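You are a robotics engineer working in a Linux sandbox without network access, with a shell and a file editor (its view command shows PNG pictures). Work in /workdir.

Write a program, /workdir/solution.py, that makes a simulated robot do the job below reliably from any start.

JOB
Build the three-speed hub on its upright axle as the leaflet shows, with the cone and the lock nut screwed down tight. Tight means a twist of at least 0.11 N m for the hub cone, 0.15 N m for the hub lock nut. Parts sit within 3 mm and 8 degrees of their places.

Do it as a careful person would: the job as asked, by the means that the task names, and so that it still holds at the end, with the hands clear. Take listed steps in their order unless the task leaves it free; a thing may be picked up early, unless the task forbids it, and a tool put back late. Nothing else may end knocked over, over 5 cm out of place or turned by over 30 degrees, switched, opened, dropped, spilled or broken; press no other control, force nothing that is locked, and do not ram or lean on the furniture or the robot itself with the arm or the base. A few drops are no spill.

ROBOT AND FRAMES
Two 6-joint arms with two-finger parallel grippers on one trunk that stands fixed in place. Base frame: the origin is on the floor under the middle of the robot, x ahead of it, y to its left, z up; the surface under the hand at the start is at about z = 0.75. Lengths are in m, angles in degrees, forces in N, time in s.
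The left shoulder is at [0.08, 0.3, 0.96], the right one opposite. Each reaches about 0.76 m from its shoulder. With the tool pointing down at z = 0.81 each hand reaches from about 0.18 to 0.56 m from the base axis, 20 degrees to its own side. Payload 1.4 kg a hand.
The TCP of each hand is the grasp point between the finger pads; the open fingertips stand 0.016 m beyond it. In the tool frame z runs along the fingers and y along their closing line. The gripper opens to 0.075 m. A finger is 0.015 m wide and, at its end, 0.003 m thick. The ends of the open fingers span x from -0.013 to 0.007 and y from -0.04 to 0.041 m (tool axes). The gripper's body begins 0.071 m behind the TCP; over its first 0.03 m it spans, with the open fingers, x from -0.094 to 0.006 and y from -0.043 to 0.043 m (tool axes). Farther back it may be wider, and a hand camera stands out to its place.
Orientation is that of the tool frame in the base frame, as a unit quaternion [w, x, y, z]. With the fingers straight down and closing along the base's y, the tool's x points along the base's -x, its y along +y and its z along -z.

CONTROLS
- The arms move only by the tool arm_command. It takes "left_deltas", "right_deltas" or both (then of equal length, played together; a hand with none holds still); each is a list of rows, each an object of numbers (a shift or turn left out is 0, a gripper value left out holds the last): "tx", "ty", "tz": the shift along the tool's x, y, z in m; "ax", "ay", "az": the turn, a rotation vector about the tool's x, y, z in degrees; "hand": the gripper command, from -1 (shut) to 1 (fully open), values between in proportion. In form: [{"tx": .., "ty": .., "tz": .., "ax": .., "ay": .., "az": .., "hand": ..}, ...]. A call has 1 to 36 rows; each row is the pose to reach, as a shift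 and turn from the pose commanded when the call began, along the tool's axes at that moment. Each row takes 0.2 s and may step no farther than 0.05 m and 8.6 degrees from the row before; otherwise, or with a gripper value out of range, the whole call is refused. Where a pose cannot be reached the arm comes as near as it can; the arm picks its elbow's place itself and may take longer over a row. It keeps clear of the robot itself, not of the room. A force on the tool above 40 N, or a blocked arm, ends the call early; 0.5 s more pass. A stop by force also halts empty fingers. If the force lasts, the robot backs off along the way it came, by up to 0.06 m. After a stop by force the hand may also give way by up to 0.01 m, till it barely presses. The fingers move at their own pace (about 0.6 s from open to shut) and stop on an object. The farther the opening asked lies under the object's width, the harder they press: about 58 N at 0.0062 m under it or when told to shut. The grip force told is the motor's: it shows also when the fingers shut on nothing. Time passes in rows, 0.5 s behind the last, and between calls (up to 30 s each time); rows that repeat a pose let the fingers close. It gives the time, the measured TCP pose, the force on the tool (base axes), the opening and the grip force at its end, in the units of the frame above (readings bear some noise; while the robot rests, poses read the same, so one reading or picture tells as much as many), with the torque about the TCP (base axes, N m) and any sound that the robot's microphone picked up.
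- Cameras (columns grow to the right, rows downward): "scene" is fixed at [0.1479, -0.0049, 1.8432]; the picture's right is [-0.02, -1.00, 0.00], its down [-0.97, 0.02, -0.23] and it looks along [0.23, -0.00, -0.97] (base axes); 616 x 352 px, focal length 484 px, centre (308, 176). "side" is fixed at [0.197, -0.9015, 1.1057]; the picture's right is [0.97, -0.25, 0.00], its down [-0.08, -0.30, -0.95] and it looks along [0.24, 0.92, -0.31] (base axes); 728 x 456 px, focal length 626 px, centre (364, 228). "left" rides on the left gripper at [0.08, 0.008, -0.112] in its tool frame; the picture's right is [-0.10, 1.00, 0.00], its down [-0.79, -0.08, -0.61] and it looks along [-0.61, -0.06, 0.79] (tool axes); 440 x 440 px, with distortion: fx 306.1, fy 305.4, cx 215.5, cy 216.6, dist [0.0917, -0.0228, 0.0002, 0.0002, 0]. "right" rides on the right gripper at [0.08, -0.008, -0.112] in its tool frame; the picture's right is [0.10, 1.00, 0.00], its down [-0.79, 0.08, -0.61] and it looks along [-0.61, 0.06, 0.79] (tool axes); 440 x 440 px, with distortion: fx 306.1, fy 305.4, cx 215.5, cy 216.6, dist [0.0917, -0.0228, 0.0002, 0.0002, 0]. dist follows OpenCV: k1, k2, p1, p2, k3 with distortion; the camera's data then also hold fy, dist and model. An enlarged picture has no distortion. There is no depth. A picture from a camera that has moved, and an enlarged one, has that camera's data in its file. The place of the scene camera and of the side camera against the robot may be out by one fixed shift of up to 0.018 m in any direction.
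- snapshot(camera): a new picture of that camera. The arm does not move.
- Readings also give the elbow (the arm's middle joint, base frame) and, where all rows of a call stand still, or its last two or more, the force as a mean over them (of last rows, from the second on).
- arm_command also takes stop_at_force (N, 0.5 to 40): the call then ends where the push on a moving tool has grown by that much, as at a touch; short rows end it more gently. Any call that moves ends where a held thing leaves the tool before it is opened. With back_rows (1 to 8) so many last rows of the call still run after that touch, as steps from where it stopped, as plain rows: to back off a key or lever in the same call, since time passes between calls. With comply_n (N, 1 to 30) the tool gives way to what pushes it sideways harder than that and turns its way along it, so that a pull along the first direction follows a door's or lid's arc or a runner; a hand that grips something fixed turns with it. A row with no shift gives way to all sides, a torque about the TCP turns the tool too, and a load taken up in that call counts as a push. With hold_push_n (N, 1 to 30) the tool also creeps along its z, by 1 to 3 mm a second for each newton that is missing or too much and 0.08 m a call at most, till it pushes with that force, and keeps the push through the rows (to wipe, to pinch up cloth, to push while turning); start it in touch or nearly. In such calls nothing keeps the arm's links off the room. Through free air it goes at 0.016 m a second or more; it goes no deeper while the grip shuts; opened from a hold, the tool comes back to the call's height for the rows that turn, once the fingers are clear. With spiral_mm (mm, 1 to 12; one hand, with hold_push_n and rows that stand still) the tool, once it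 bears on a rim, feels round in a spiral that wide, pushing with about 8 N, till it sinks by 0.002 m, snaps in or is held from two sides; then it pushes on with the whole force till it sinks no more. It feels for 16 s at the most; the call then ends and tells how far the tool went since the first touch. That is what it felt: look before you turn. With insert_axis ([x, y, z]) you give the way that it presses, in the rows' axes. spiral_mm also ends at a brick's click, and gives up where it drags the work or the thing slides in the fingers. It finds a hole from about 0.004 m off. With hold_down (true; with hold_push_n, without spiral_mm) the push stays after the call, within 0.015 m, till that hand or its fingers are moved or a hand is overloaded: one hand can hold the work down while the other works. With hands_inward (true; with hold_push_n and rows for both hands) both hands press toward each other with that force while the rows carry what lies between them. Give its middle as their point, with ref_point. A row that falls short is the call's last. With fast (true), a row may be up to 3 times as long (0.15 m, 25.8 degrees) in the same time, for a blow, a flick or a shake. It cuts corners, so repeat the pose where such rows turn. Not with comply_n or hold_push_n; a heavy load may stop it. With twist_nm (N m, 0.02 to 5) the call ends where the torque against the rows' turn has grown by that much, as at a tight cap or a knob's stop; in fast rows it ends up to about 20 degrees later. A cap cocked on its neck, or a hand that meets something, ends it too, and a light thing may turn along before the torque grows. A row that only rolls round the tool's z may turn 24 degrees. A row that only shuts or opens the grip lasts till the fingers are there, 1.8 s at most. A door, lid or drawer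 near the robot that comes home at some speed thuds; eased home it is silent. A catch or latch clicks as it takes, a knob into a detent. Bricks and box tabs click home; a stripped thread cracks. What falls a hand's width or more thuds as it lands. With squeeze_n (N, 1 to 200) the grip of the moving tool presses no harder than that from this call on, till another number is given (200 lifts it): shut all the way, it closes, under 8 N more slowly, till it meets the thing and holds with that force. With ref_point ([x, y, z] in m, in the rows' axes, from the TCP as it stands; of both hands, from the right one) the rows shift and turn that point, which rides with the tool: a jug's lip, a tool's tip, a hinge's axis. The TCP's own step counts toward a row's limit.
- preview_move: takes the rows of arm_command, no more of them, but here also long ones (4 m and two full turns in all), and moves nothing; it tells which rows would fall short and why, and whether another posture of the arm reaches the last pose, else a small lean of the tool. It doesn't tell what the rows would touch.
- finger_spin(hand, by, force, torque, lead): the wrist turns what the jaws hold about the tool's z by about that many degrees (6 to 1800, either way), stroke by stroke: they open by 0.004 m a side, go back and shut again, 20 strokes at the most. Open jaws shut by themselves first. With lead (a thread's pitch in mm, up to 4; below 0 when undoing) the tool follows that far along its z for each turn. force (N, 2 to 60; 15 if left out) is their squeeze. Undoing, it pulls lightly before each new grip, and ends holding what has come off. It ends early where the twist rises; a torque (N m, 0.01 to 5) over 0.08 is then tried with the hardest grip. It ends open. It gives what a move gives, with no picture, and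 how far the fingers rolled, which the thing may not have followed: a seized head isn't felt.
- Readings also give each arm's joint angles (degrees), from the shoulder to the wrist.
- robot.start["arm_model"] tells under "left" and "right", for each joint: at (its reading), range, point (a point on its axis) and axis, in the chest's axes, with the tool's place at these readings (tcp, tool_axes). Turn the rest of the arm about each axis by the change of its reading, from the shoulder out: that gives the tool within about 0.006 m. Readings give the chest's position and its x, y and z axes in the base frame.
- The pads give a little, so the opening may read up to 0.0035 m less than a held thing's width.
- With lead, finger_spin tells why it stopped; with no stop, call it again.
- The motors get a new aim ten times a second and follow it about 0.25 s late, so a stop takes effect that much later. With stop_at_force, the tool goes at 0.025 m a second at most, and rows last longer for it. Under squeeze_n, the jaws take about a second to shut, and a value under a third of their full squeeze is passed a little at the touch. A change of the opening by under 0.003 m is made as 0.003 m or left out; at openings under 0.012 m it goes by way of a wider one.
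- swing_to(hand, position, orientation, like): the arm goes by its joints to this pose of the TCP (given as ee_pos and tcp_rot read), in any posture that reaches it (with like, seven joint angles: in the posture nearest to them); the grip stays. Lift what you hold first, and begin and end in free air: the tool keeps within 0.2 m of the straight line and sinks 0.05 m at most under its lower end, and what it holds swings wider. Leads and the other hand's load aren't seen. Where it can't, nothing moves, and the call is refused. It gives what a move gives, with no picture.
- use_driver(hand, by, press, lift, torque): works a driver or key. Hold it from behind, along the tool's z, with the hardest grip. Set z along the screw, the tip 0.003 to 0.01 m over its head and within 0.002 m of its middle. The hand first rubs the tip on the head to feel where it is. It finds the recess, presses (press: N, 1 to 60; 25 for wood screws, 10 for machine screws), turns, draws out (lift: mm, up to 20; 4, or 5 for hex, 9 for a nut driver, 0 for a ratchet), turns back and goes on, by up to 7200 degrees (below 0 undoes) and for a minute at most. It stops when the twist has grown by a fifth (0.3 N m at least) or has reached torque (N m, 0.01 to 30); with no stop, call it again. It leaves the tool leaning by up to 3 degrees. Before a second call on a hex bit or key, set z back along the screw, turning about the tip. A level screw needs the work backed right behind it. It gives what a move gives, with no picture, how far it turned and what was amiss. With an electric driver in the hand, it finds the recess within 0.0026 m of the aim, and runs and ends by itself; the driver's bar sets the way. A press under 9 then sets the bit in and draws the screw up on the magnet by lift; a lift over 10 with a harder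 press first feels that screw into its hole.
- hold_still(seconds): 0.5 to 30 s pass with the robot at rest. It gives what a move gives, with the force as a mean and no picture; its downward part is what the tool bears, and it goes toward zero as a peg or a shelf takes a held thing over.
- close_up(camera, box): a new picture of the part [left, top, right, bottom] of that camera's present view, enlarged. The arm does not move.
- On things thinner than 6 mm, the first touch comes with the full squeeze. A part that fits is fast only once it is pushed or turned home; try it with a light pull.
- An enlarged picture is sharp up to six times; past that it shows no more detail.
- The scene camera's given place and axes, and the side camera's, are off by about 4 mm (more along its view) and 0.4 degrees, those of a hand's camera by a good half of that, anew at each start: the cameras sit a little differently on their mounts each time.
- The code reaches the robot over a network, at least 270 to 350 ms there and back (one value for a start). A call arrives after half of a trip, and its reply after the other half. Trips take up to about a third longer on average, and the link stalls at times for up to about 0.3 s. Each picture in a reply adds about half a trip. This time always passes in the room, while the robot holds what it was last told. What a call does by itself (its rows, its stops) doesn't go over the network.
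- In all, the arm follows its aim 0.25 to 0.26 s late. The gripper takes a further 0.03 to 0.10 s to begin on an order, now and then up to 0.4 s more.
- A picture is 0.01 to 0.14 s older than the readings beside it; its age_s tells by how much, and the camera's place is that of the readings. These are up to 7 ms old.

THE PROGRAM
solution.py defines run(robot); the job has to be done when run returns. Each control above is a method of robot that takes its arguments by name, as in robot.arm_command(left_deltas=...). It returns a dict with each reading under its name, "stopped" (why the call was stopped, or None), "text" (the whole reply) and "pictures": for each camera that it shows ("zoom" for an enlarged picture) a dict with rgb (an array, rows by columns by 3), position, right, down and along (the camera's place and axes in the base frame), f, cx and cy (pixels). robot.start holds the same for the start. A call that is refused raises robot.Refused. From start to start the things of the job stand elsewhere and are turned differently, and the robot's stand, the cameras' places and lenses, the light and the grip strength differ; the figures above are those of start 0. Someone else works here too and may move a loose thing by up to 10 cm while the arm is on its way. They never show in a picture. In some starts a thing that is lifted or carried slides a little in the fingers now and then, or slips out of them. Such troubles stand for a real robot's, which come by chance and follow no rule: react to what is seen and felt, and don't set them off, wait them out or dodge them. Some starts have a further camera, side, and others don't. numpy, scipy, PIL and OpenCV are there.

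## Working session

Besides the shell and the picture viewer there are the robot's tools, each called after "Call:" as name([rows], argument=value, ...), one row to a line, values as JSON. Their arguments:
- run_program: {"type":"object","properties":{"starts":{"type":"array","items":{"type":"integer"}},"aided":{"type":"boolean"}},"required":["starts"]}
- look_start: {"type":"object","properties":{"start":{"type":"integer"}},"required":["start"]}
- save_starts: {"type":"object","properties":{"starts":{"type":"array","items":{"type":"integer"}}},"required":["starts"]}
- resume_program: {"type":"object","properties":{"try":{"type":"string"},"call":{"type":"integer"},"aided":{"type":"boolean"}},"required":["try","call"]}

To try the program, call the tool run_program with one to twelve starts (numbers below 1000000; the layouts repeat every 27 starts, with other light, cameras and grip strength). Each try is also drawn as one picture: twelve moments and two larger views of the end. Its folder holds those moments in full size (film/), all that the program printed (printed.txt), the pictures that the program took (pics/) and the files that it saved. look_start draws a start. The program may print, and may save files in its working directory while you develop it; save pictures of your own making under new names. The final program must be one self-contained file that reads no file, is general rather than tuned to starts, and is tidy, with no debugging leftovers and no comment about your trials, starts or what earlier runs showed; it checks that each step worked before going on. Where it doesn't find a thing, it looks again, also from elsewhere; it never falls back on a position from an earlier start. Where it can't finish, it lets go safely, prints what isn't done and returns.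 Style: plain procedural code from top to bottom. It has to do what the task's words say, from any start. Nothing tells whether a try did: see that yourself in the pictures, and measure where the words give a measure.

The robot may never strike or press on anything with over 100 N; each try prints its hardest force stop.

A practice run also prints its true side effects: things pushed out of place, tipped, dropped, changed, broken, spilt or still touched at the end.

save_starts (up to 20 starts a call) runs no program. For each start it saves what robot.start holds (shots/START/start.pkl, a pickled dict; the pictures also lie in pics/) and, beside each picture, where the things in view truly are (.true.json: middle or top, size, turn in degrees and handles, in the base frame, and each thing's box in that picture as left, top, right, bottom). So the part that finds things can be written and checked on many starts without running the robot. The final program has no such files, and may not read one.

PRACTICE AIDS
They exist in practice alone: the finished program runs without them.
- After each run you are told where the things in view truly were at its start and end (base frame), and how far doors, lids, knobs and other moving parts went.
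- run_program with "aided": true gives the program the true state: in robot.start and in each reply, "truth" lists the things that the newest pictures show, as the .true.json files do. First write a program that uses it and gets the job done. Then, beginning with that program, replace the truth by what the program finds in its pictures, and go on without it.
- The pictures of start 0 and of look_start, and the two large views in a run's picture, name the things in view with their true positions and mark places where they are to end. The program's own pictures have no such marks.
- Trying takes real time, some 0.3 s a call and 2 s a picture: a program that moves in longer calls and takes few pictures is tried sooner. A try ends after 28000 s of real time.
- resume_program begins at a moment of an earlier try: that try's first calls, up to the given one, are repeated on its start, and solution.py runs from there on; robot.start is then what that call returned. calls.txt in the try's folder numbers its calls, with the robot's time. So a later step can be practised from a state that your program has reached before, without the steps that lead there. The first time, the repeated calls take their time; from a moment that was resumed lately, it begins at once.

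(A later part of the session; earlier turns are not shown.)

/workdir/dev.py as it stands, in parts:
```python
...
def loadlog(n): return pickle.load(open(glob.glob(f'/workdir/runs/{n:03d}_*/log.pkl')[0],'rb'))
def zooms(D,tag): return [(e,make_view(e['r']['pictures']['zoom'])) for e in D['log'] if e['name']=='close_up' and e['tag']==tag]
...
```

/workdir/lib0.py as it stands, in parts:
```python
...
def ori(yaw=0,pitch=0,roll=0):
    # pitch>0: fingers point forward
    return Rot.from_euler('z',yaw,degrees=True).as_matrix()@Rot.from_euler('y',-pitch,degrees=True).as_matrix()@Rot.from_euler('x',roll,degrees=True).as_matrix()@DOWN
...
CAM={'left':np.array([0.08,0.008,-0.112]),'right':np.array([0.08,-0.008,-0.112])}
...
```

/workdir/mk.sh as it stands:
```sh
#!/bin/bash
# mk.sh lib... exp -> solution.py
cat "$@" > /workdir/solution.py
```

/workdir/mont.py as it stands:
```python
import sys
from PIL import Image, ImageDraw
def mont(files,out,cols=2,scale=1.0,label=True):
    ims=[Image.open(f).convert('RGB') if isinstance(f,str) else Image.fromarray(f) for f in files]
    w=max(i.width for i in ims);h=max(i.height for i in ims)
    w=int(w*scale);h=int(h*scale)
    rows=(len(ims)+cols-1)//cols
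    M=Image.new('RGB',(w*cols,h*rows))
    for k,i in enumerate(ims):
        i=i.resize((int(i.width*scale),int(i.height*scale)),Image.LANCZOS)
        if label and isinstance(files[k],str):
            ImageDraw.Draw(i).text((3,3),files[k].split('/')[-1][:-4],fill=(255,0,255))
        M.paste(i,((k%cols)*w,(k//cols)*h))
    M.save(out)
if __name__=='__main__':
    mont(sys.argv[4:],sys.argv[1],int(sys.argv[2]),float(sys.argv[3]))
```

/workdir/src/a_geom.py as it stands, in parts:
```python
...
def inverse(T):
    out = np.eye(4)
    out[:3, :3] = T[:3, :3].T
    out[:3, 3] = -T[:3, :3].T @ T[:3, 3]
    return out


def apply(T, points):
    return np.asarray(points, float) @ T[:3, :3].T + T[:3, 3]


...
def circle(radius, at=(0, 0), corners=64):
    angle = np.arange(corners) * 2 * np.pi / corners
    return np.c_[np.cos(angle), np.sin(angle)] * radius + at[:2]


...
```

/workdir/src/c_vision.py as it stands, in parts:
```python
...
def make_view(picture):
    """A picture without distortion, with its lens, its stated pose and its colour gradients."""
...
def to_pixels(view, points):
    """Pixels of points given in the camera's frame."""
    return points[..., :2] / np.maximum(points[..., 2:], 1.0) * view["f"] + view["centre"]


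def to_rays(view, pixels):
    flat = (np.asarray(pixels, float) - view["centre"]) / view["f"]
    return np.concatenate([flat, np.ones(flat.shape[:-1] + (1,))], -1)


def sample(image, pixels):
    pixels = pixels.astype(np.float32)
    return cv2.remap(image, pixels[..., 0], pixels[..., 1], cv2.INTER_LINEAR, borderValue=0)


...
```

Call:
run_program(starts=[0,1,2])

```text
start 0: the program ran to its end; ended at 201 s after 115 calls; force stops 0; side effects: none; picture: runs/008_start0/film.png
truly, at the start (base frame, m): large hub ball cage middle [0.436, -0.236, 0.753], turned 66.0 degrees; sprocket driver middle [0.301, 0.285, 0.762], turned -131.0 degrees; brass ball ring middle [0.556, 0.297, 0.756], turned 57.0 degrees; red clutch spring middle [0.268, 0.03, 0.754], turned 122.0 degrees; sliding clutch middle [0.412, 0.287, 0.754], turned 44.0 degrees; planet carrier middle [0.233, -0.069, 0.764], turned 62.0 degrees; toothed gear ring middle [0.235, -0.295, 0.771], turned -39.0 degrees; pawl plate middle [0.338, -0.043, 0.759], turned -170.0 degrees; hub shell middle [0.467, -0.361, 0.792], turned -130.0 degrees; small hub ball cage middle [0.38, -0.239, 0.753], turned 103.0 degrees; green axle spacer middle [0.386, -0.397, 0.754], turned 79.0 degrees; planet gear middle [0.323, 0.028, 0.756], turned 55.0 degrees; planet gear middle [0.461, -0.018, 0.756], turned 50.0 degrees; planet gear middle [0.501, 0.117, 0.756], turned 83.0 degrees; blue pawl middle [0.289, -0.393, 0.755], turned 96.0 degrees; blue pawl middle [0.289, -0.09, 0.755], turned 168.0 degrees
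truly, at the end (base frame, m): large hub ball cage middle [0.436, -0.236, 0.753], turned 66.0 degrees; sprocket driver middle [0.301, 0.285, 0.762], turned -131.0 degrees; brass ball ring middle [0.556, 0.297, 0.756], turned 57.0 degrees; red clutch spring middle [0.268, 0.03, 0.754], turned 122.0 degrees; sliding clutch middle [0.412, 0.287, 0.754], turned 44.0 degrees; planet carrier middle [0.233, -0.069, 0.764], turned 62.0 degrees; toothed gear ring middle [0.235, -0.295, 0.771], turned -39.0 degrees; pawl plate middle [0.338, -0.043, 0.759], turned -170.0 degrees; hub shell middle [0.467, -0.361, 0.792], turned -130.0 degrees; small hub ball cage middle [0.38, -0.239, 0.753], turned 103.0 degrees; green axle spacer middle [0.386, -0.397, 0.754], turned 79.0 degrees; planet gear middle [0.323, 0.028, 0.756], turned 55.0 degrees; planet gear middle [0.461, -0.018, 0.756], turned 50.0 degrees; planet gear middle [0.501, 0.117, 0.756], turned 83.0 degrees; blue pawl middle [0.289, -0.393, 0.755], turned 96.0 degrees; blue pawl middle [0.289, -0.09, 0.755], turned 168.0 degrees
wall 6970.822626590729 89.33458948135376

start 1: the program ran to its end; ended at 207 s after 115 calls; force stops 0; side effects: none; picture: runs/008_start1/film.png
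truly, at the start (base frame, m): large hub ball cage middle [0.229, 0.26, 0.753], turned -20.0 degrees; sprocket driver middle [0.463, 0.133, 0.762], turned 166.0 degrees; brass ball ring middle [0.33, 0.386, 0.756], turned 57.0 degrees; red clutch spring middle [0.591, 0.263, 0.754], turned 163.0 degrees; sliding clutch middle [0.502, -0.035, 0.754], turned -65.0 degrees; planet carrier middle [0.396, 0.297, 0.764], turned 58.0 degrees; toothed gear ring middle [0.294, 0.108, 0.771], turned -141.0 degrees; pawl plate middle [0.519, -0.356, 0.759], turned 11.0 degrees; hub shell middle [0.334, -0.277, 0.792], turned 92.0 degrees; small hub ball cage middle [0.451, -0.165, 0.753], turned -147.0 degrees; green axle spacer middle [0.327, -0.382, 0.754], turned -96.0 degrees; planet gear middle [0.301, -0.204, 0.756], turned 33.0 degrees; planet gear middle [0.41, -0.072, 0.756], turned 57.0 degrees; planet gear middle [0.507, 0.334, 0.756], turned 39.0 degrees; blue pawl middle [0.403, 0.023, 0.755], turned 11.0 degrees; blue pawl middle [0.515, -0.265, 0.755], turned 7.0 degrees
truly, at the end (base frame, m): large hub ball cage middle [0.229, 0.26, 0.753], turned -20.0 degrees; sprocket driver middle [0.463, 0.133, 0.762], turned 166.0 degrees; brass ball ring middle [0.33, 0.386, 0.756], turned 57.0 degrees; red clutch spring middle [0.591, 0.263, 0.754], turned 163.0 degrees; sliding clutch middle [0.502, -0.035, 0.754], turned -65.0 degrees; planet carrier middle [0.396, 0.297, 0.764], turned 58.0 degrees; pawl plate middle [0.519, -0.356, 0.759], turned 11.0 degrees; hub shell middle [0.334, -0.277, 0.792], turned 92.0 degrees; small hub ball cage middle [0.451, -0.165, 0.753], turned -147.0 degrees; green axle spacer middle [0.327, -0.382, 0.754], turned -96.0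 degrees; planet gear middle [0.301, -0.204, 0.756], turned 33.0 degrees; planet gear middle [0.41, -0.072, 0.756], turned 57.0 degrees; planet gear middle [0.507, 0.334, 0.756], turned 39.0 degrees; blue pawl middle [0.403, 0.023, 0.755], turned 11.0 degrees; blue pawl middle [0.515, -0.265, 0.755], turned 7.0 degrees; hub cone middle [0.372, -0.21, 0.755], turned 89.0 degrees
wall 6970.9397149086 88.75087833404541

start 2: the program ran to its end; ended at 199 s after 115 calls; force stops 0; side effects: none; picture: runs/008_start2/film.png
truly, at the start (base frame, m): large hub ball cage middle [0.449, 0.323, 0.753], turned 81.0 degrees; sprocket driver middle [0.466, 0.151, 0.762], turned 60.0 degrees; brass ball ring middle [0.311, 0.34, 0.756], turned -134.0 degrees; red clutch spring middle [0.26, 0.01, 0.754], turned -167.0 degrees; sliding clutch middle [0.495, 0.445, 0.754], turned 40.0 degrees; planet carrier middle [0.201, 0.113, 0.764], turned -23.0 degrees; toothed gear ring middle [0.379, 0.134, 0.771], turned 19.0 degrees; pawl plate middle [0.538, -0.295, 0.759], turned 126.0 degrees; hub shell middle [0.229, -0.261, 0.792], turned 158.0 degrees; small hub ball cage middle [0.276, -0.132, 0.753], turned 40.0 degrees; green axle spacer middle [0.327, 0.045, 0.754], turned 78.0 degrees; planet gear middle [0.346, 0.21, 0.756], turned -87.0 degrees; planet gear middle [0.378, 0.357, 0.756], turned -24.0 degrees; planet gear middle [0.446, 0.368, 0.756], turned -172.0 degrees; blue pawl middle [0.318, -0.267, 0.755], turned 140.0 degrees; blue pawl middle [0.323, -0.1, 0.755], turned -112.0 degrees
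truly, at the end (base frame, m): large hub ball cage middle [0.449, 0.323, 0.753], turned 81.0 degrees; sprocket driver middle [0.466, 0.151, 0.762], turned 60.0 degrees; brass ball ring middle [0.311, 0.34, 0.756], turned -134.0 degrees; red clutch spring middle [0.26, 0.01, 0.754], turned -167.0 degrees; sliding clutch middle [0.495, 0.445, 0.754], turned 40.0 degrees; planet carrier middle [0.201, 0.113, 0.764], turned -23.0 degrees; toothed gear ring middle [0.379, 0.134, 0.771], turned 19.0 degrees; pawl plate middle [0.538, -0.295, 0.759], turned 126.0 degrees; hub shell middle [0.229, -0.261, 0.792], turned 158.0 degrees; small hub ball cage middle [0.276, -0.132, 0.753], turned 40.0 degrees; green axle spacer middle [0.327, 0.045, 0.754], turned 78.0 degrees; planet gear middle [0.346, 0.21, 0.756], turned -87.0 degrees; planet gear middle [0.378, 0.357, 0.756], turned -24.0 degrees; planet gear middle [0.446, 0.368, 0.756], turned -172.0 degrees; blue pawl middle [0.318, -0.267, 0.755], turned 140.0 degrees; blue pawl middle [0.323, -0.1, 0.755], turned -112.0 degrees
wall 6970.801607131958 86.53083539009094
```

```bash
cd /workdir && cat > t10.py <<'E'
from dev import *
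import lib0
for s in range(3):
    D=pickle.load(open(f'runs/008_start{s}/log.pkl','rb')); L=D['log']
    out={}
    for i,e in enumerate(L):
        if e['tag']:
            err=(np.array(e['last']['right_ee_pos'])-e['cmd']['right'][0])*1000
            if e['tag']=='rest': out.setdefault('drift',[]).append(err-prev)
            else: out.setdefault(e['tag'],[]).append(np.r_[err,e['last']['t']-L[i-1]['last']['t']])
            prev=err
    for k,v in out.items(): print(s,k,'mean',np.mean(v,0),'sd',np.std(v,0))
    if s==0:
        for k in('r1','r10','down1','down3'): print(k); print(np.array(out[k]).T)
E
python3 t10.py
```

```text
0 r1 mean [-0.9  -0.48 -1.28  1.03] sd [0.6  0.5  0.81 0.05]
0 drift mean [-0.02  0.03  0.02] sd [0.07 0.09 0.06]
0 r4 mean [ 0.08 -0.29 -0.05  1.63] sd [0.44 0.41 0.49 0.04]
0 r10 mean [ 0.16 -0.27  0.09  2.83] sd [0.32 0.35 0.77 0.05]
0 dith2 mean [-0.37 -0.36 -0.88  2.64] sd [0.3  0.28 0.97 0.05]
0 dith4 mean [-0.85 -0.71 -0.79  2.64] sd [0.54 0.36 0.7  0.05]
0 top mean [-1.12  0.07 -2.52  1.65] sd [0.85 0.28 1.59 0.05]
0 down1 mean [-0.69  0.33  0.96  1.03] sd [0.57 0.47 1.19 0.05]
0 down3 mean [-0.92  0.43  1.46  1.03] sd [0.54 0.49 1.31 0.05]
r1
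[[-0.38 -0.76 -1.17 -1.24 -0.61 -1.28 -0.77 -1.18  0.27 -1.56 -1.99 -0.13]
 [-0.66 -0.22 -0.46 -0.82  0.03 -1.03  0.11 -1.04  0.61 -0.77 -1.01 -0.52]
 [-1.26 -2.06 -1.89 -2.14 -1.31 -1.67 -1.41 -2.21 -0.66 -1.17 -0.3   0.67]
 [ 1.    1.1   1.    1.    1.1   1.    1.    1.    1.    1.1   1.    1.1 ]]
r10
[[ 0.55 -0.42  0.49  0.45 -0.31  0.3  -0.3   0.21  0.21  0.03  0.2   0.49]
 [-0.3  -0.02 -0.04  0.4  -0.84 -0.46 -0.61 -0.64 -0.23  0.22 -0.54 -0.2 ]
 [-0.5   0.79 -0.62  0.76  0.31 -0.57 -0.12  1.3   0.54 -1.09 -0.78  1.11]
 [ 2.9   2.8   2.9   2.8   2.8   2.9   2.8   2.9   2.8   2.8   2.8   2.8 ]]
down1
[[-0.03 -0.13 -0.23 -0.43 -0.73 -1.79 -1.69 -1.69 -0.79 -0.79 -0.56 -0.46 -0.36 -0.06 -0.56]
 [ 0.4   0.8   0.2   0.5   0.8   0.12 -0.08  0.22  1.12  0.82  0.54  0.24  0.14 -0.86 -0.06]
 [ 0.76  1.76  1.66  2.26  2.96 -1.14 -0.24  0.56  1.86  2.46 -0.94 -0.24  0.46  1.06  1.16]
 [ 1.    1.1   1.    1.    1.1   1.    1.1   1.1   1.    1.    1.    1.1   1.    1.    1.  ]]
down3
[[-1.46 -0.86 -0.96 -0.56 -0.46 -1.29 -1.29 -1.09 -0.59 -1.09 -1.8  -1.5  -0.9  -0.3   0.4 ]
 [ 0.09 -0.01 -0.21  0.49 -0.01  1.57 -0.13  1.27  0.27  0.77  0.1   0.6   0.6   0.7   0.3 ]
 [-1.15  1.05  2.15  2.15  3.45  0.55  1.05  2.65  2.75  1.95 -1.19  0.31  2.31  2.21  1.71]
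 [ 1.    1.    1.1   1.    1.1   1.    1.1   1.    1.    1.    1.    1.1   1.    1.    1.1 ]]
1 r1 mean [-1.25  0.31 -1.63  1.07] sd [0.88 0.69 0.46 0.04]
1 drift mean [ 0.04 -0.03  0.01] sd [0.12 0.16 0.05]
1 r4 mean [-0.37  0.14  0.23  1.68] sd [0.42 0.23 0.49 0.06]
1 r10 mean [-0.18  0.21 -0.07  2.89] sd [0.32 0.36 0.81 0.03]
1 dith2 mean [-0.64  0.19 -0.81  2.69] sd [0.25 0.27 0.73 0.03]
1 dith4 mean [-0.76 -0.24 -0.49  2.69] sd [0.37 0.46 0.99 0.03]
1 top mean [-1.19  0.15 -2.75  1.68] sd [0.83 0.49 1.45 0.04]
1 down1 mean [-0.76  0.41  0.09  1.09] sd [0.49 0.25 1.08 0.03]
1 down3 mean [-0.74  0.21  1.78  1.1 ] sd [0.64 0.67 1.39 0.07]
2 r1 mean [-0.79  0.3  -1.46  1.03] sd [0.81 0.63 0.49 0.04]
2 drift mean [-0.03  0.06  0.03] sd [0.12 0.22 0.07]
2 r4 mean [-0.    0.66  0.21  1.63] sd [0.42 0.51 0.48 0.05]
2 r10 mean [-0.42  0.88 -0.05  2.82] sd [0.37 0.4  0.92 0.04]
2 dith2 mean [-0.71  0.59 -0.48  2.62] sd [0.35 0.29 0.87 0.04]
2 dith4 mean [-0.79 -0.15 -0.56  2.62] sd [0.25 0.39 0.68 0.04]
2 top mean [-1.12  0.12 -2.09  1.6 ] sd [0.75 0.73 1.34 0.  ]
2 down1 mean [-0.95  0.36  0.23  1.04] sd [0.47 0.6  1.26 0.06]
2 down3 mean [-0.25  0.23  2.01  1.02] sd [0.46 0.46 1.08 0.04]
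```

```bash
cd /workdir && cat > t11.py <<'E'
from dev import *
D=loadlog(7)
f=zooms(D,'fing'); g=zooms(D,'grip')
print([(e['last']['right_width'],round(v['f'])) for e,v in f[:6]])
S=[make_view(e['r']['pictures']['right'])['rgb'] for e in D['log'] if e['name']=='snapshot' and e['tag']=='fing' and e['args']['camera']=='right']
mont([S[0],S[1],S[3],f[1][1]['rgb'],f[3][1]['rgb'],f[5][1]['rgb']],'tmp/a.png',3,1.0)
mont([g[0][1]['rgb'],g[2][1]['rgb']],'tmp/b.png',2,1.0)
E
python3 t11.py
```

```text
[(0.075, 618), (0.0381, 618), (0.0189, 618), (0.0189, 1836), (0.0, 618), (0.0, 1836)]
```

View /workdir/tmp/a.png

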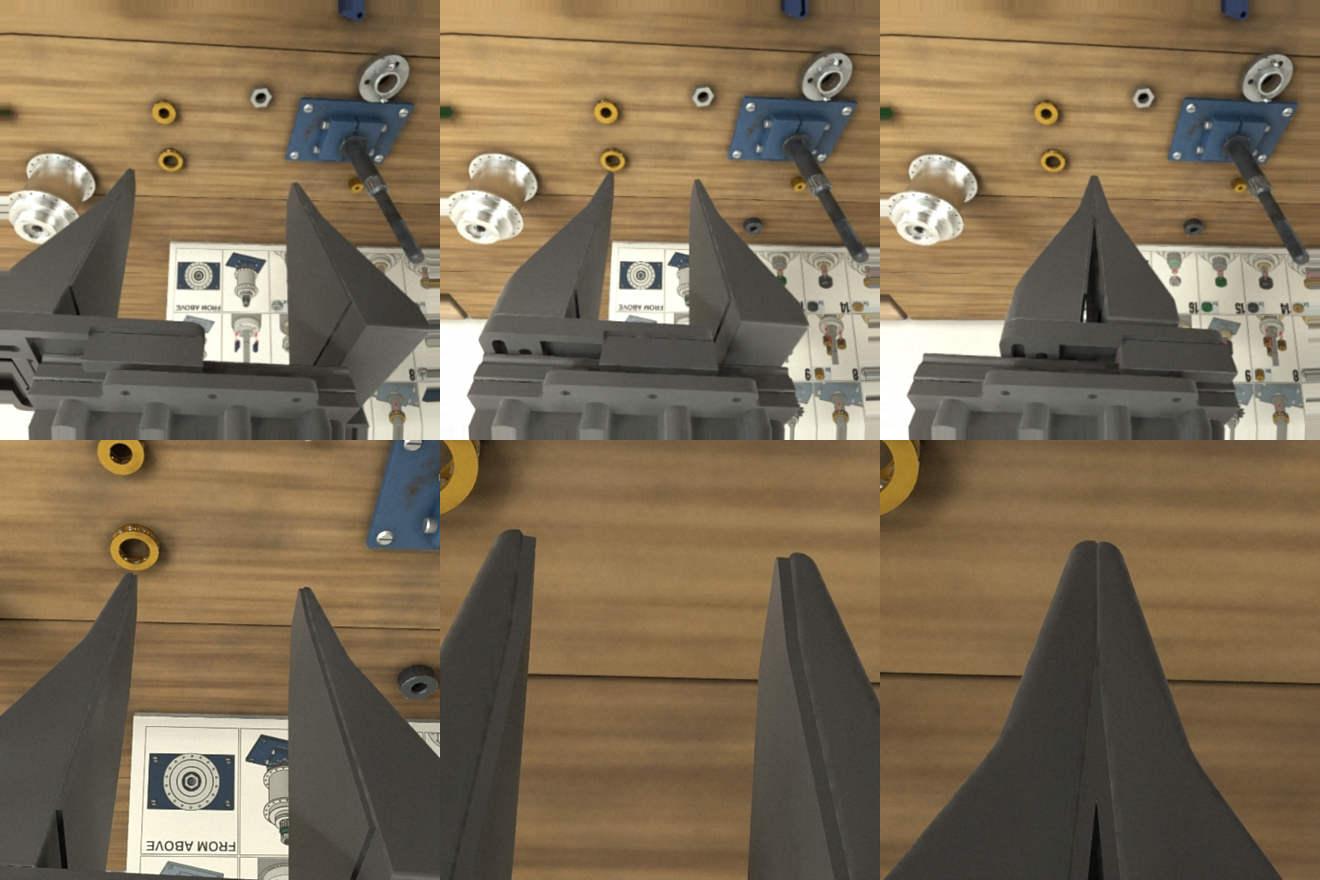

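View /workdir/tmp/b.png

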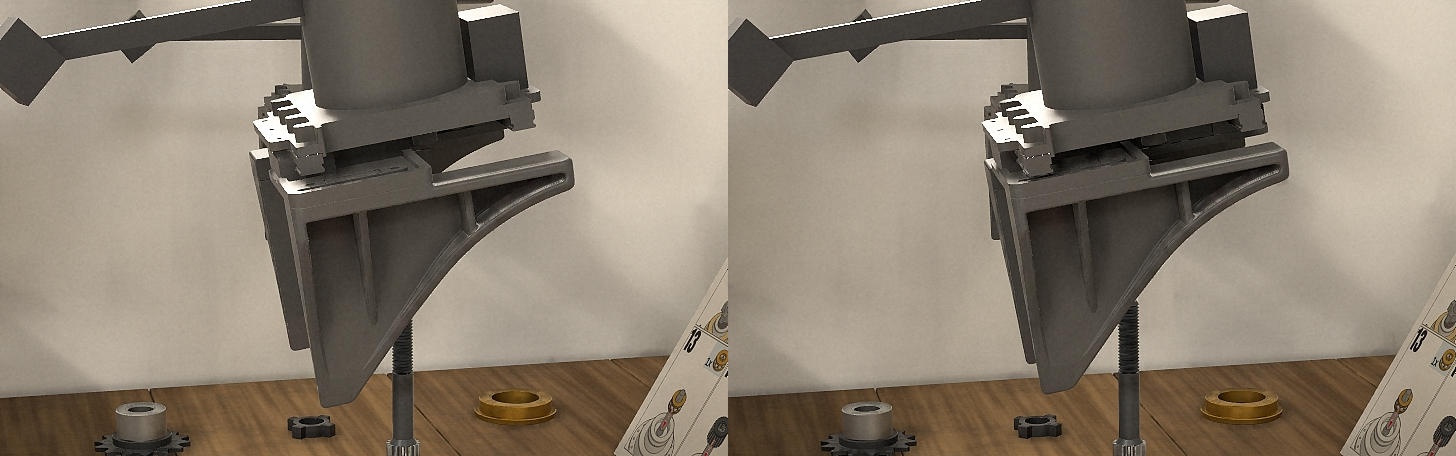

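```bash
cd /workdir && cat > t12.py <<'E'
from dev import *
import lib0
ims=[]
for n in range(12):
    s=pickle.load(open(f'shots/{n}/start.pkl','rb'))
    h='right'; v=make_view(s['pictures'][h])
    m=s['arm_model'][h]; T=np.eye(4); T[:3,:3]=np.array(m['tool_axes']).T; T[:3,3]=(np.array(m['tcp'])+s['chest position'])*1000
    M=inverse(T)@v['stated']
    px=to_pixels(v,apply(inverse(M),[(6,-38.5,16),(6,38.5,16)]))
    print(n,M[:3,3],s['pictures'][h]['cx'],s['pictures'][h]['cy'],s['pictures'][h]['f'],px.ravel())
    row=[]
    for p,c in zip(px,((130,170),(295,184))):
        im=cv2.resize(v['rgb'][c[1]-14:c[1]+14,c[0]-14:c[0]+14],None,fx=6,fy=6,interpolation=cv2.INTER_CUBIC)
        u=(p-np.array(c)+14+.5)*6; cv2.circle(im,tuple(u.astype(int)),2,(255,0,255),-1); row.append(im)
    ims.append(np.hstack(row))
mont(ims,'tmp/a.png',4,1.0)
E
python3 t12.py
```

```text
0 [  79.2    -6.62 -112.45] 215.5 216.6 306.1 [133.17 166.13 293.28 180.03]
1 [  78.74   -8.79 -112.14] 215.5 216.6 306.1 [137.07 166.4  297.47 180.13]
2 [  80.94   -8.48 -112.58] 215.5 216.6 306.1 [136.51 169.67 295.15 183.16]
3 [  80.96   -8.07 -112.25] 215.5 216.6 306.1 [135.51 169.87 294.48 183.47]
4 [  80.5    -8.07 -112.04] 215.5 216.6 306.1 [135.66 169.88 295.06 183.46]
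5 [  79.45   -9.12 -112.38] 215.5 216.6 306.1 [137.52 167.24 297.21 180.96]
6 [  79.81   -6.49 -112.46] 215.5 216.6 306.1 [132.41 167.39 292.13 181.17]
7 [  78.22   -8.22 -112.35] 215.5 216.6 306.1 [136.32 165.26 296.96 178.96]
8 [  81.01   -7.75 -112.8 ] 215.5 216.6 306.1 [135.34 170.04 293.83 183.28]
9 [  78.92   -6.47 -112.35] 215.5 216.6 306.1 [131.95 166.21 292.36 179.88]
10 [  80.29   -8.45 -112.32] 215.5 216.6 306.1 [137.01 168.87 296.28 182.59]
11 [  79.8    -9.16 -112.42] 215.5 216.6 306.1 [138.57 167.93 297.99 181.59]
```

View /workdir/tmp/a.png

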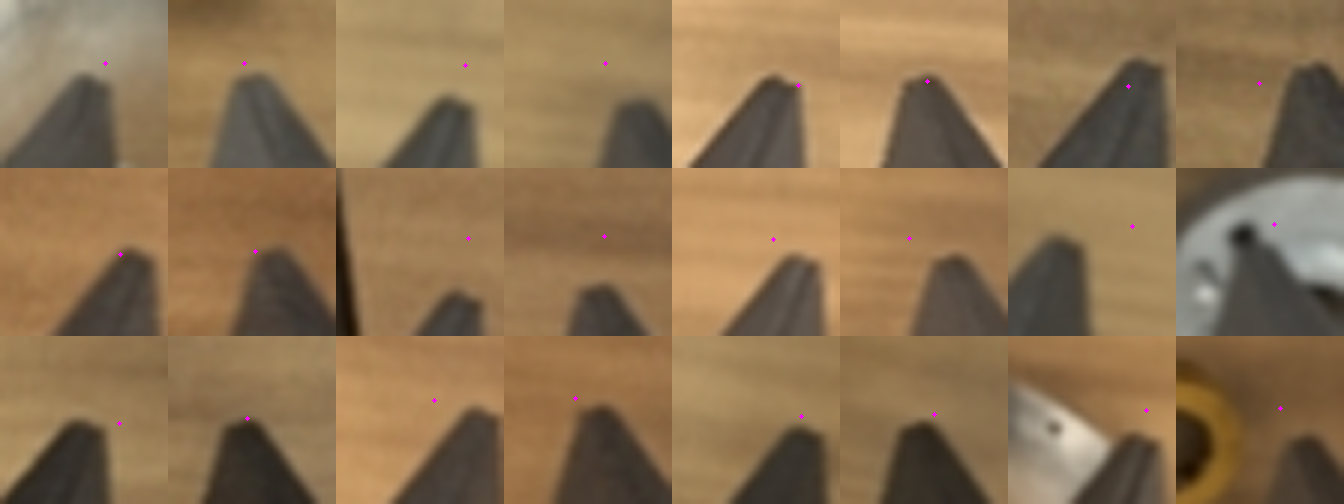

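```bash
cd /workdir && cat > t13.py <<'E'
from dev import *
D=loadlog(7)
f=zooms(D,'fing')
st=D['start']
import matplotlib; matplotlib.use('Agg'); import matplotlib.pyplot as plt
fig,ax=plt.subplots(2,2,figsize=(13,13))
for hi,h in enumerate(('right','left')):
    m=st['arm_model'][h]; T=np.eye(4); T[:3,:3]=np.array(m['tool_axes']).T; T[:3,3]=(np.array(m['tcp'])+st['chest position'])*1000
    M=inverse(T)@make_view(st['pictures'][h])['stated']
    for e,v in f[6*hi:6*hi+6]:
        w=e['last'][h+'_width']*1000
        g=v['rgb'].astype(np.float32); s=cv2.GaussianBlur(g[...,0]-g[...,2]+0.3*g[...,1],(0,0),0.7)
        big=cv2.resize(s,None,fx=4,fy=4,interpolation=cv2.INTER_CUBIC)
        cs,_=cv2.findContours((big<75).astype(np.uint8),cv2.RETR_EXTERNAL,cv2.CHAIN_APPROX_NONE)
        for c in cs:
            if len(c)<1500: continue
            px=(c[:,0]+.5)/4-.5; r=to_rays(v,px)@M[:3,:3].T; P=M[:3,3]+r*((6-M[0,3])/r[:,0])[:,None]
            k=P[:,2]>-45
            P=P[k]
            for a,sg in ((0,-1),(1,1)):
                kk=P[:,1]*sg>-3 if w<5 else P[:,1]*sg>0
                ax[hi,a].plot(P[kk,1]*sg-w/2,P[kk,2],'.',ms=1,label=str(w))
    for a in(0,1): ax[hi,a].set_xlim(-15,25); ax[hi,a].set_ylim(-35,20); ax[hi,a].set_aspect('equal'); ax[hi,a].grid(); ax[hi,a].legend(markerscale=8)
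plt.tight_layout(); plt.savefig('tmp/a.png',dpi=90)
E
python3 t13.py
```

```text
Traceback (most recent call last):
  File "/workdir/t13.py", line 5, in <module>
    import matplotlib; matplotlib.use('Agg'); import matplotlib.pyplot as plt
    ^^^^^^^^^^^^^^^^^
ModuleNotFoundError: No module named 'matplotlib'
```

View /workdir/tmp/a.png

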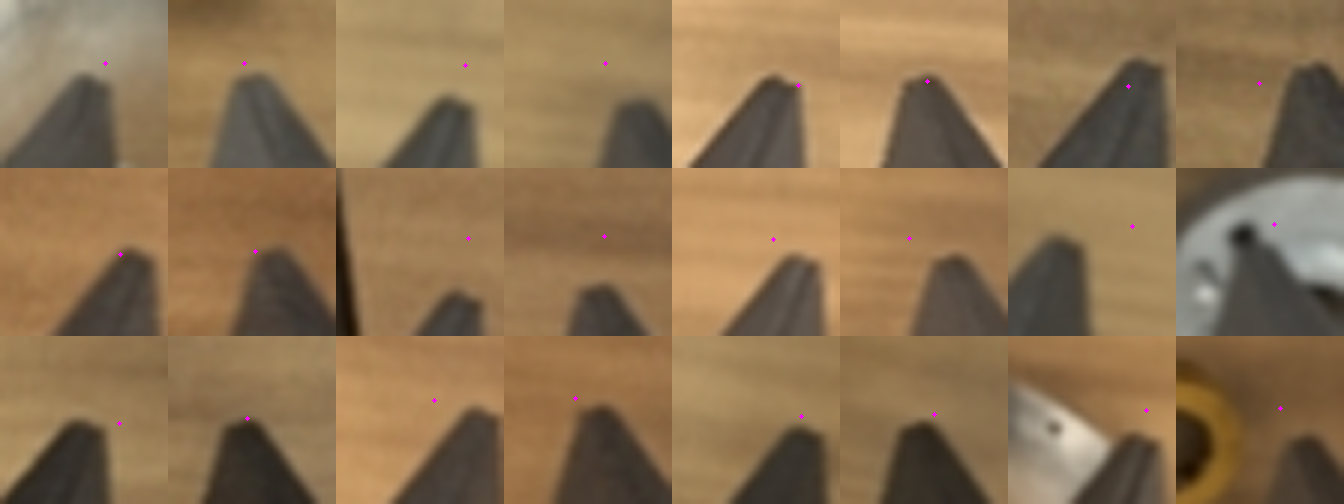

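```bash
cd /workdir && cat >> dev.py <<'E'
PAL=[(220,0,0),(0,150,0),(0,0,220),(200,0,200),(0,170,170),(200,130,0),(0,0,0)]
def plot(series,xl,yl,s=12,grid=5,r=0):
    im=np.full((int((yl[1]-yl[0])*s),int((xl[1]-xl[0])*s),3),255,np.uint8)
    f=lambda x,y:(int((x-xl[0])*s),int((yl[1]-y)*s))
    for x in np.arange(np.ceil(xl[0]/grid)*grid,xl[1],grid): cv2.line(im,f(x,yl[0]),f(x,yl[1]),(215,)*3); cv2.putText(im,'%g'%x,(f(x,0)[0],12),0,.4,(0,0,0))
    for y in np.arange(np.ceil(yl[0]/grid)*grid,yl[1],grid): cv2.line(im,f(xl[0],y),f(xl[1],y),(215,)*3); cv2.putText(im,'%g'%y,(0,f(0,y)[1]),0,.4,(0,0,0))
    for k,P in enumerate(series):
        for p in P: cv2.circle(im,f(*p),r,PAL[k%7],-1)
    return im
E
cat > t13.py <<'E'
from dev import *
D=loadlog(7)
f=zooms(D,'fing')
st=D['start']; ims=[]
for hi,h in enumerate(('right','left')):
    m=st['arm_model'][h]; T=np.eye(4); T[:3,:3]=np.array(m['tool_axes']).T; T[:3,3]=(np.array(m['tcp'])+st['chest position'])*1000
    M=inverse(T)@make_view(st['pictures'][h])['stated']; S=[[],[]]
    for e,v in f[6*hi:6*hi+6]:
        w=e['last'][h+'_width']*1000
        g=v['rgb'].astype(np.float32); s=cv2.GaussianBlur(g[...,0]-g[...,2]+0.3*g[...,1],(0,0),0.7)
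        big=cv2.resize(s,None,fx=4,fy=4,interpolation=cv2.INTER_CUBIC)
        cs,_=cv2.findContours((big<(np.percentile(s,75)+np.percentile(s,5))/2).astype(np.uint8),cv2.RETR_EXTERNAL,cv2.CHAIN_APPROX_NONE)
        c=np.concatenate([c for c in cs if len(c)>1500])
        px=(c[:,0]+.5)/4-.5; r=to_rays(v,px)@M[:3,:3].T; P=M[:3,3]+r*((6-M[0,3])/r[:,0])[:,None]
        P=P[P[:,2]>-45]
        for a,sg in ((0,-1),(1,1)):
            kk=P[:,1]*sg>-3 if w<5 else P[:,1]*sg>0
            S[a].append(np.c_[P[kk,1]*sg-w/2,P[kk,2]])
    ims+=[plot(s,(-10,17),(-35,20),14) for s in S]
mont(ims,'tmp/a.png',4)
E
python3 t13.py
```

```text
(no output)
```

View /workdir/tmp/a.png

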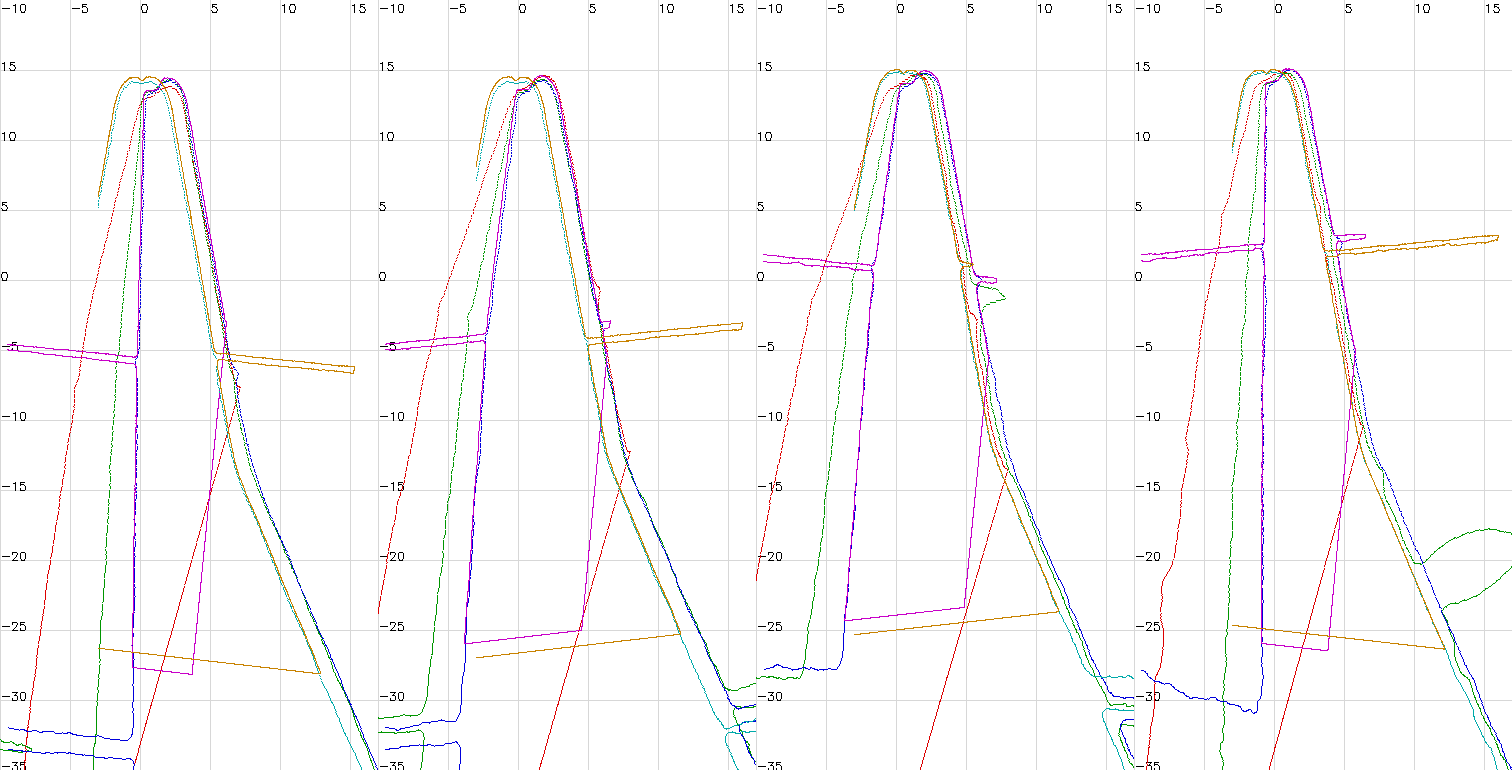

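```bash
cd /workdir && python3 - <<'E'
from dev import *
ims=[]
for n in range(1,13):
    s=pickle.load(open(f'shots/{n}/start.pkl','rb')); p=s['pictures']['scene']; v=make_view(p)
    X,Y=np.meshgrid(np.arange(650,-650,-3.),np.arange(1000,50,-3.)); P=np.dstack([Y,X,np.full_like(X,750)])
    ims.append(sample(v['rgb'],to_pixels(v,apply(inverse(v['stated']),P.reshape(-1,3))).reshape(X.shape+(2,))))
    print(n,p['position'],p['f'],p['rgb'].shape,'side' in s['pictures'])
mont(ims,'tmp/a.png',4)
E
```

```text
1 [ 0.29 -0.74  2.02] 483.6 (352, 616, 3) True
2 [0.09 0.14 1.92] 483.6 (352, 616, 3) True
3 [ 0.04 -0.85  1.49] 409.4 (352, 616, 3) True
4 [-0.07 -0.46  1.49] 414.4 (352, 616, 3) True
5 [ 0.08 -0.31  1.68] 464.6 (352, 616, 3) True
6 [-0.04  0.02  1.85] 483.6 (352, 616, 3) True
7 [ 0.74 -0.42  1.67] 349.1 (352, 616, 3) True
8 [-0.22 -0.94  1.72] 483.6 (352, 616, 3) True
9 [ 0.73 -0.51  1.74] 341.8 (352, 616, 3) True
10 [ 0.71 -0.41  1.7 ] 389.1 (352, 616, 3) True
11 [ 0.74 -0.52  1.68] 376.5 (352, 616, 3) True
12 [-0.23  0.48  2.01] 483.6 (352, 616, 3) True
```

View /workdir/tmp/a.png

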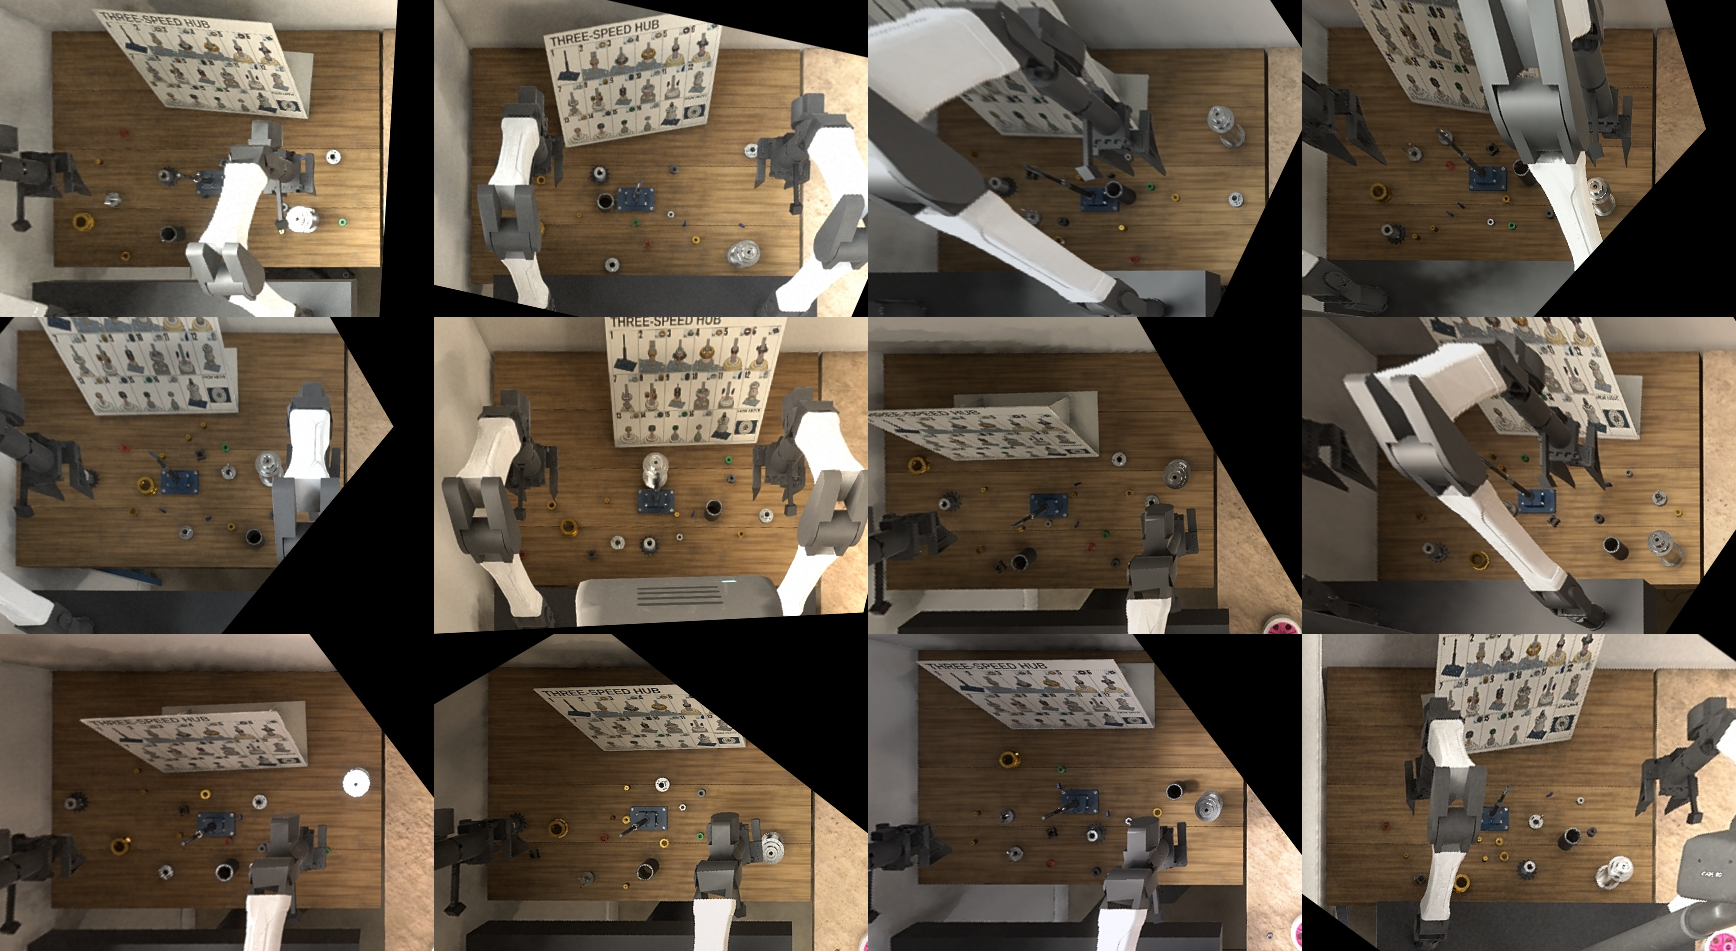

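```bash
cd /workdir && cat >> dev.py <<'E'
def truths(n):
    out=[]
    for f in glob.glob(f'/workdir/shots/{n}/pics/*.true.json'):
        for t in json.load(open(f))['things']:
            if not any(t['name']==o['name'] and np.allclose(t['centre'],o['centre'],atol=.003) for o in out): out.append(t)
    return out
E
python3 - <<'E'
from dev import *
names={}
for n in range(27):
    T=truths(n); P=np.array([t['centre'] for t in T])*1000
    d=np.minimum(np.hypot(P[:,0]-60,P[:,1]-300),np.hypot(P[:,0]-60,P[:,1]+300))
    gaps=sorted((np.hypot(*(P[i,:2]-P[j,:2]))-500*(max(T[i]['size'][:2])+max(T[j]['size'][:2])),T[i]['name'][-8:],T[j]['name'][-8:]) for i in range(len(T)) for j in range(i))
    k=d.argmax(); k2=P[:,1].argmax(); k3=P[:,0].argmin()
    print(n,len(T),'far %.0f %s %s'%(d[k],T[k]['name'][-10:],P[k,:2]),'near %.0f'%d.min(),'left %.0f %s'%(P[k2,1],T[k2]['name'][-10:]),'right %.0f'%P[:,1].min(),'xmin %.0f'%P[k3,0],'gap %.0f %s %s'%gaps[0])
    for t in T: names.setdefault(t['name'],[]).append(t['centre'][:2])
for k,v in names.items(): print(k,len(v),np.min(v,0),np.max(v,0))
E
```

```text
0 16 far 496  ball ring [556. 297.] near 175 left 297  ball ring right -397 xmin 233 gap 30 lue pawl  carrier
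1 16 far 532 tch spring [591. 263.] near 174 left 386  ball ring right -382 xmin 229 gap 38 net gear ub shell
2 16 far 478 pawl plate [ 538. -295.] near 173 left 445 ing clutch right -295 xmin 201 gap 26 net gear all cage
3 16 far 540 hub shell [ 579. -448.] near 212 left 313 lanet gear right -458 xmin 217 gap 39 g clutch t driver
4 16 far 540  ball cage [521. -19.] near 209 left 411  ball ring right -248 xmin 269 gap 23 lue pawl lue pawl
5 16 far 662 lanet gear [661.  23.] near 312 left 363 ket driver right -176 xmin 324 gap 35 net gear g clutch
6 16 far 547 hub shell [519.  -2.] near 242 left 392 tch spring right -425 xmin 284 gap 21 lue pawl ear ring
7 16 far 552 et carrier [ 580. -114.] near 213 left 473  ball ring right -288 xmin 264 gap 16 lue pawl net gear
8 16 far 585 xle spacer [574. -20.] near 232 left 290  ball cage right -478 xmin 269 gap 35 net gear net gear
9 16 far 549 lanet gear [603. 222.] near 286 left 401 ket driver right -421 xmin 306 gap 42 lue pawl wl plate
10 16 far 548 pawl plate [546. -47.] near 239 left 392 ket driver right -374 xmin 265 gap 24 net gear all cage
11 16 far 587 xle spacer [591.  49.] near 284 left 306 lanet gear right -393 xmin 287 gap 28 lue pawl t driver
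12 16 far 719 ub leaflet [745.  80.] near 204 left 404 tch spring right -361 xmin 252 gap 11  leaflet wl plate
13 16 far 569  ball ring [628. 334.] near 267 left 334  ball ring right -195 xmin 272 gap 21 lue pawl ub shell
14 16 far 638 hub shell [ 695. -235.] near 334 left 388 et carrier right -235 xmin 273 gap 27 net gear h spring
15 16 far 568 blue pawl [568.  46.] near 236 left 412  ball ring right -236 xmin 260 gap 32 wl plate ear ring
16 16 far 572  gear ring [555. -13.] near 310 left 412  ball cage right -306 xmin 291 gap 31 hub cone net gear
17 16 far 591 lanet gear [576.  11.] near 282 left 406 lanet gear right -320 xmin 236 gap 37 g clutch all ring
18 16 far 631 et carrier [685. 387.] near 303 left 412  ball ring right -222 xmin 344 gap 23 lue pawl all cage
19 16 far 626 et carrier [630.  42.] near 257 left 388  ball ring right -333 xmin 279 gap 32 ub shell wl plate
20 16 far 515 et carrier [573. 347.] near 238 left 347 et carrier right -386 xmin 248 gap 29 lock nut wl plate
21 16 far 520 blue pawl [555. 142.] near 234 left 526  ball ring right -173 xmin 257 gap 18 lue pawl all cage
22 16 far 522 hub shell [ 561. -447.] near 264 left 364 et carrier right -447 xmin 241 gap 26 net gear g clutch
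23 16 far 611 ket driver [662. 405.] near 174 left 450  ball ring right -470 xmin 95 gap 32 hub cone all cage
24 16 far 609 hub shell [ 669. -277.] near 242 left 416  ball ring right -288 xmin 295 gap 31 lue pawl  carrier
25 16 far 659 lanet gear [694. 121.] near 309 left 341 ket driver right -336 xmin 359 gap 9 lue pawl lue pawl
26 16 far 672 xle spacer [ 731. -271.] near 297 left 336 ket driver right -397 xmin 317 gap 28 net gear all ring
large hub ball cage 27 [ 0.23 -0.24] [0.62 0.41]
sprocket driver 27 [ 0.28 -0.05] [0.66 0.41]
brass ball ring 27 [0.24 0.12] [0.63 0.53]
red clutch spring 26 [ 0.22 -0.16] [0.62 0.4 ]
sliding clutch 27 [ 0.26 -0.11] [0.59 0.45]
planet carrier 27 [ 0.2  -0.12] [0.69 0.39]
toothed gear ring 27 [ 0.23 -0.35] [0.56 0.21]
pawl plate 27 [ 0.3  -0.46] [0.63 0.28]
hub shell 27 [ 0.23 -0.46] [ 0.69 -0.  ]
small hub ball cage 27 [ 0.28 -0.48] [0.61 0.14]
green axle spacer 26 [ 0.24 -0.4 ] [0.73 0.07]
planet gear 75 [ 0.24 -0.24] [0.69 0.46]
blue pawl 47 [ 0.28 -0.42] [0.64 0.27]
hub cone 9 [ 0.29 -0.32] [0.59 0.17]
hub lock nut 4 [ 0.36 -0.32] [ 0.5  -0.11]
hub leaflet 1 [0.74 0.08] [0.74 0.08]
stabiliser nut 1 [ 0.1  -0.47] [ 0.1  -0.47]
```

```bash
cd /workdir && cat > e5.py <<'E'
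def run(robot):
    x=X(robot); h='right'
    def prev(p,R):
        p0,R0=x.cmd[h]; mid=np.array([0.42,-0.3,0.85])
        rows=[]
        for pp in (mid,p):
            d=R0.T@(pp-p0); a=Rot.from_matrix(R0.T@R).as_rotvec(degrees=True)
            rows.append(dict(zip(('tx','ty','tz','ax','ay','az'),[float(v) for v in np.r_[d,a]])))
        return robot.preview_move(right_deltas=rows)
    t=time.time()
    for k,(y,z,yaw,pitch) in enumerate([(-0.3,0.766,0,0),(-0.3,0.766,0,15),(-0.3,0.766,0,30),(-0.3,0.766,0,45),(-0.05,0.766,45,0),(-0.05,0.766,45,30),(-0.05,0.766,70,30),(-0.05,0.766,90,30),(-0.05,0.766,0,30),(-0.05,0.85,0,30),(-0.05,0.9,0,30),(0.1,0.766,70,30),(0.1,0.9,60,30),(-0.45,0.766,-40,30)]):
        lo,hi=0.12,0.40
        for it in range(6):
            m=(lo+hi)/2; r=prev(np.array([m,y,z]),ori(yaw,pitch))
            if k==0 and it<3: print(r.keys(),r['text'])
            if 'short' in r['text'] and 'No row' not in r['text'] and 'no row' not in r['text']: lo=m; why=r['text']
            else: hi=m
        print(y,z,yaw,pitch,'xmin %.3f'%hi,'cam',(np.array([hi,y,z])+ori(yaw,pitch)@CAM[h]).round(3),why[:200] if k in(1,5,6) else '')
    print(time.time()-t)
E
./mk.sh lib0.py e5.py
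```

```text
(no output)
```

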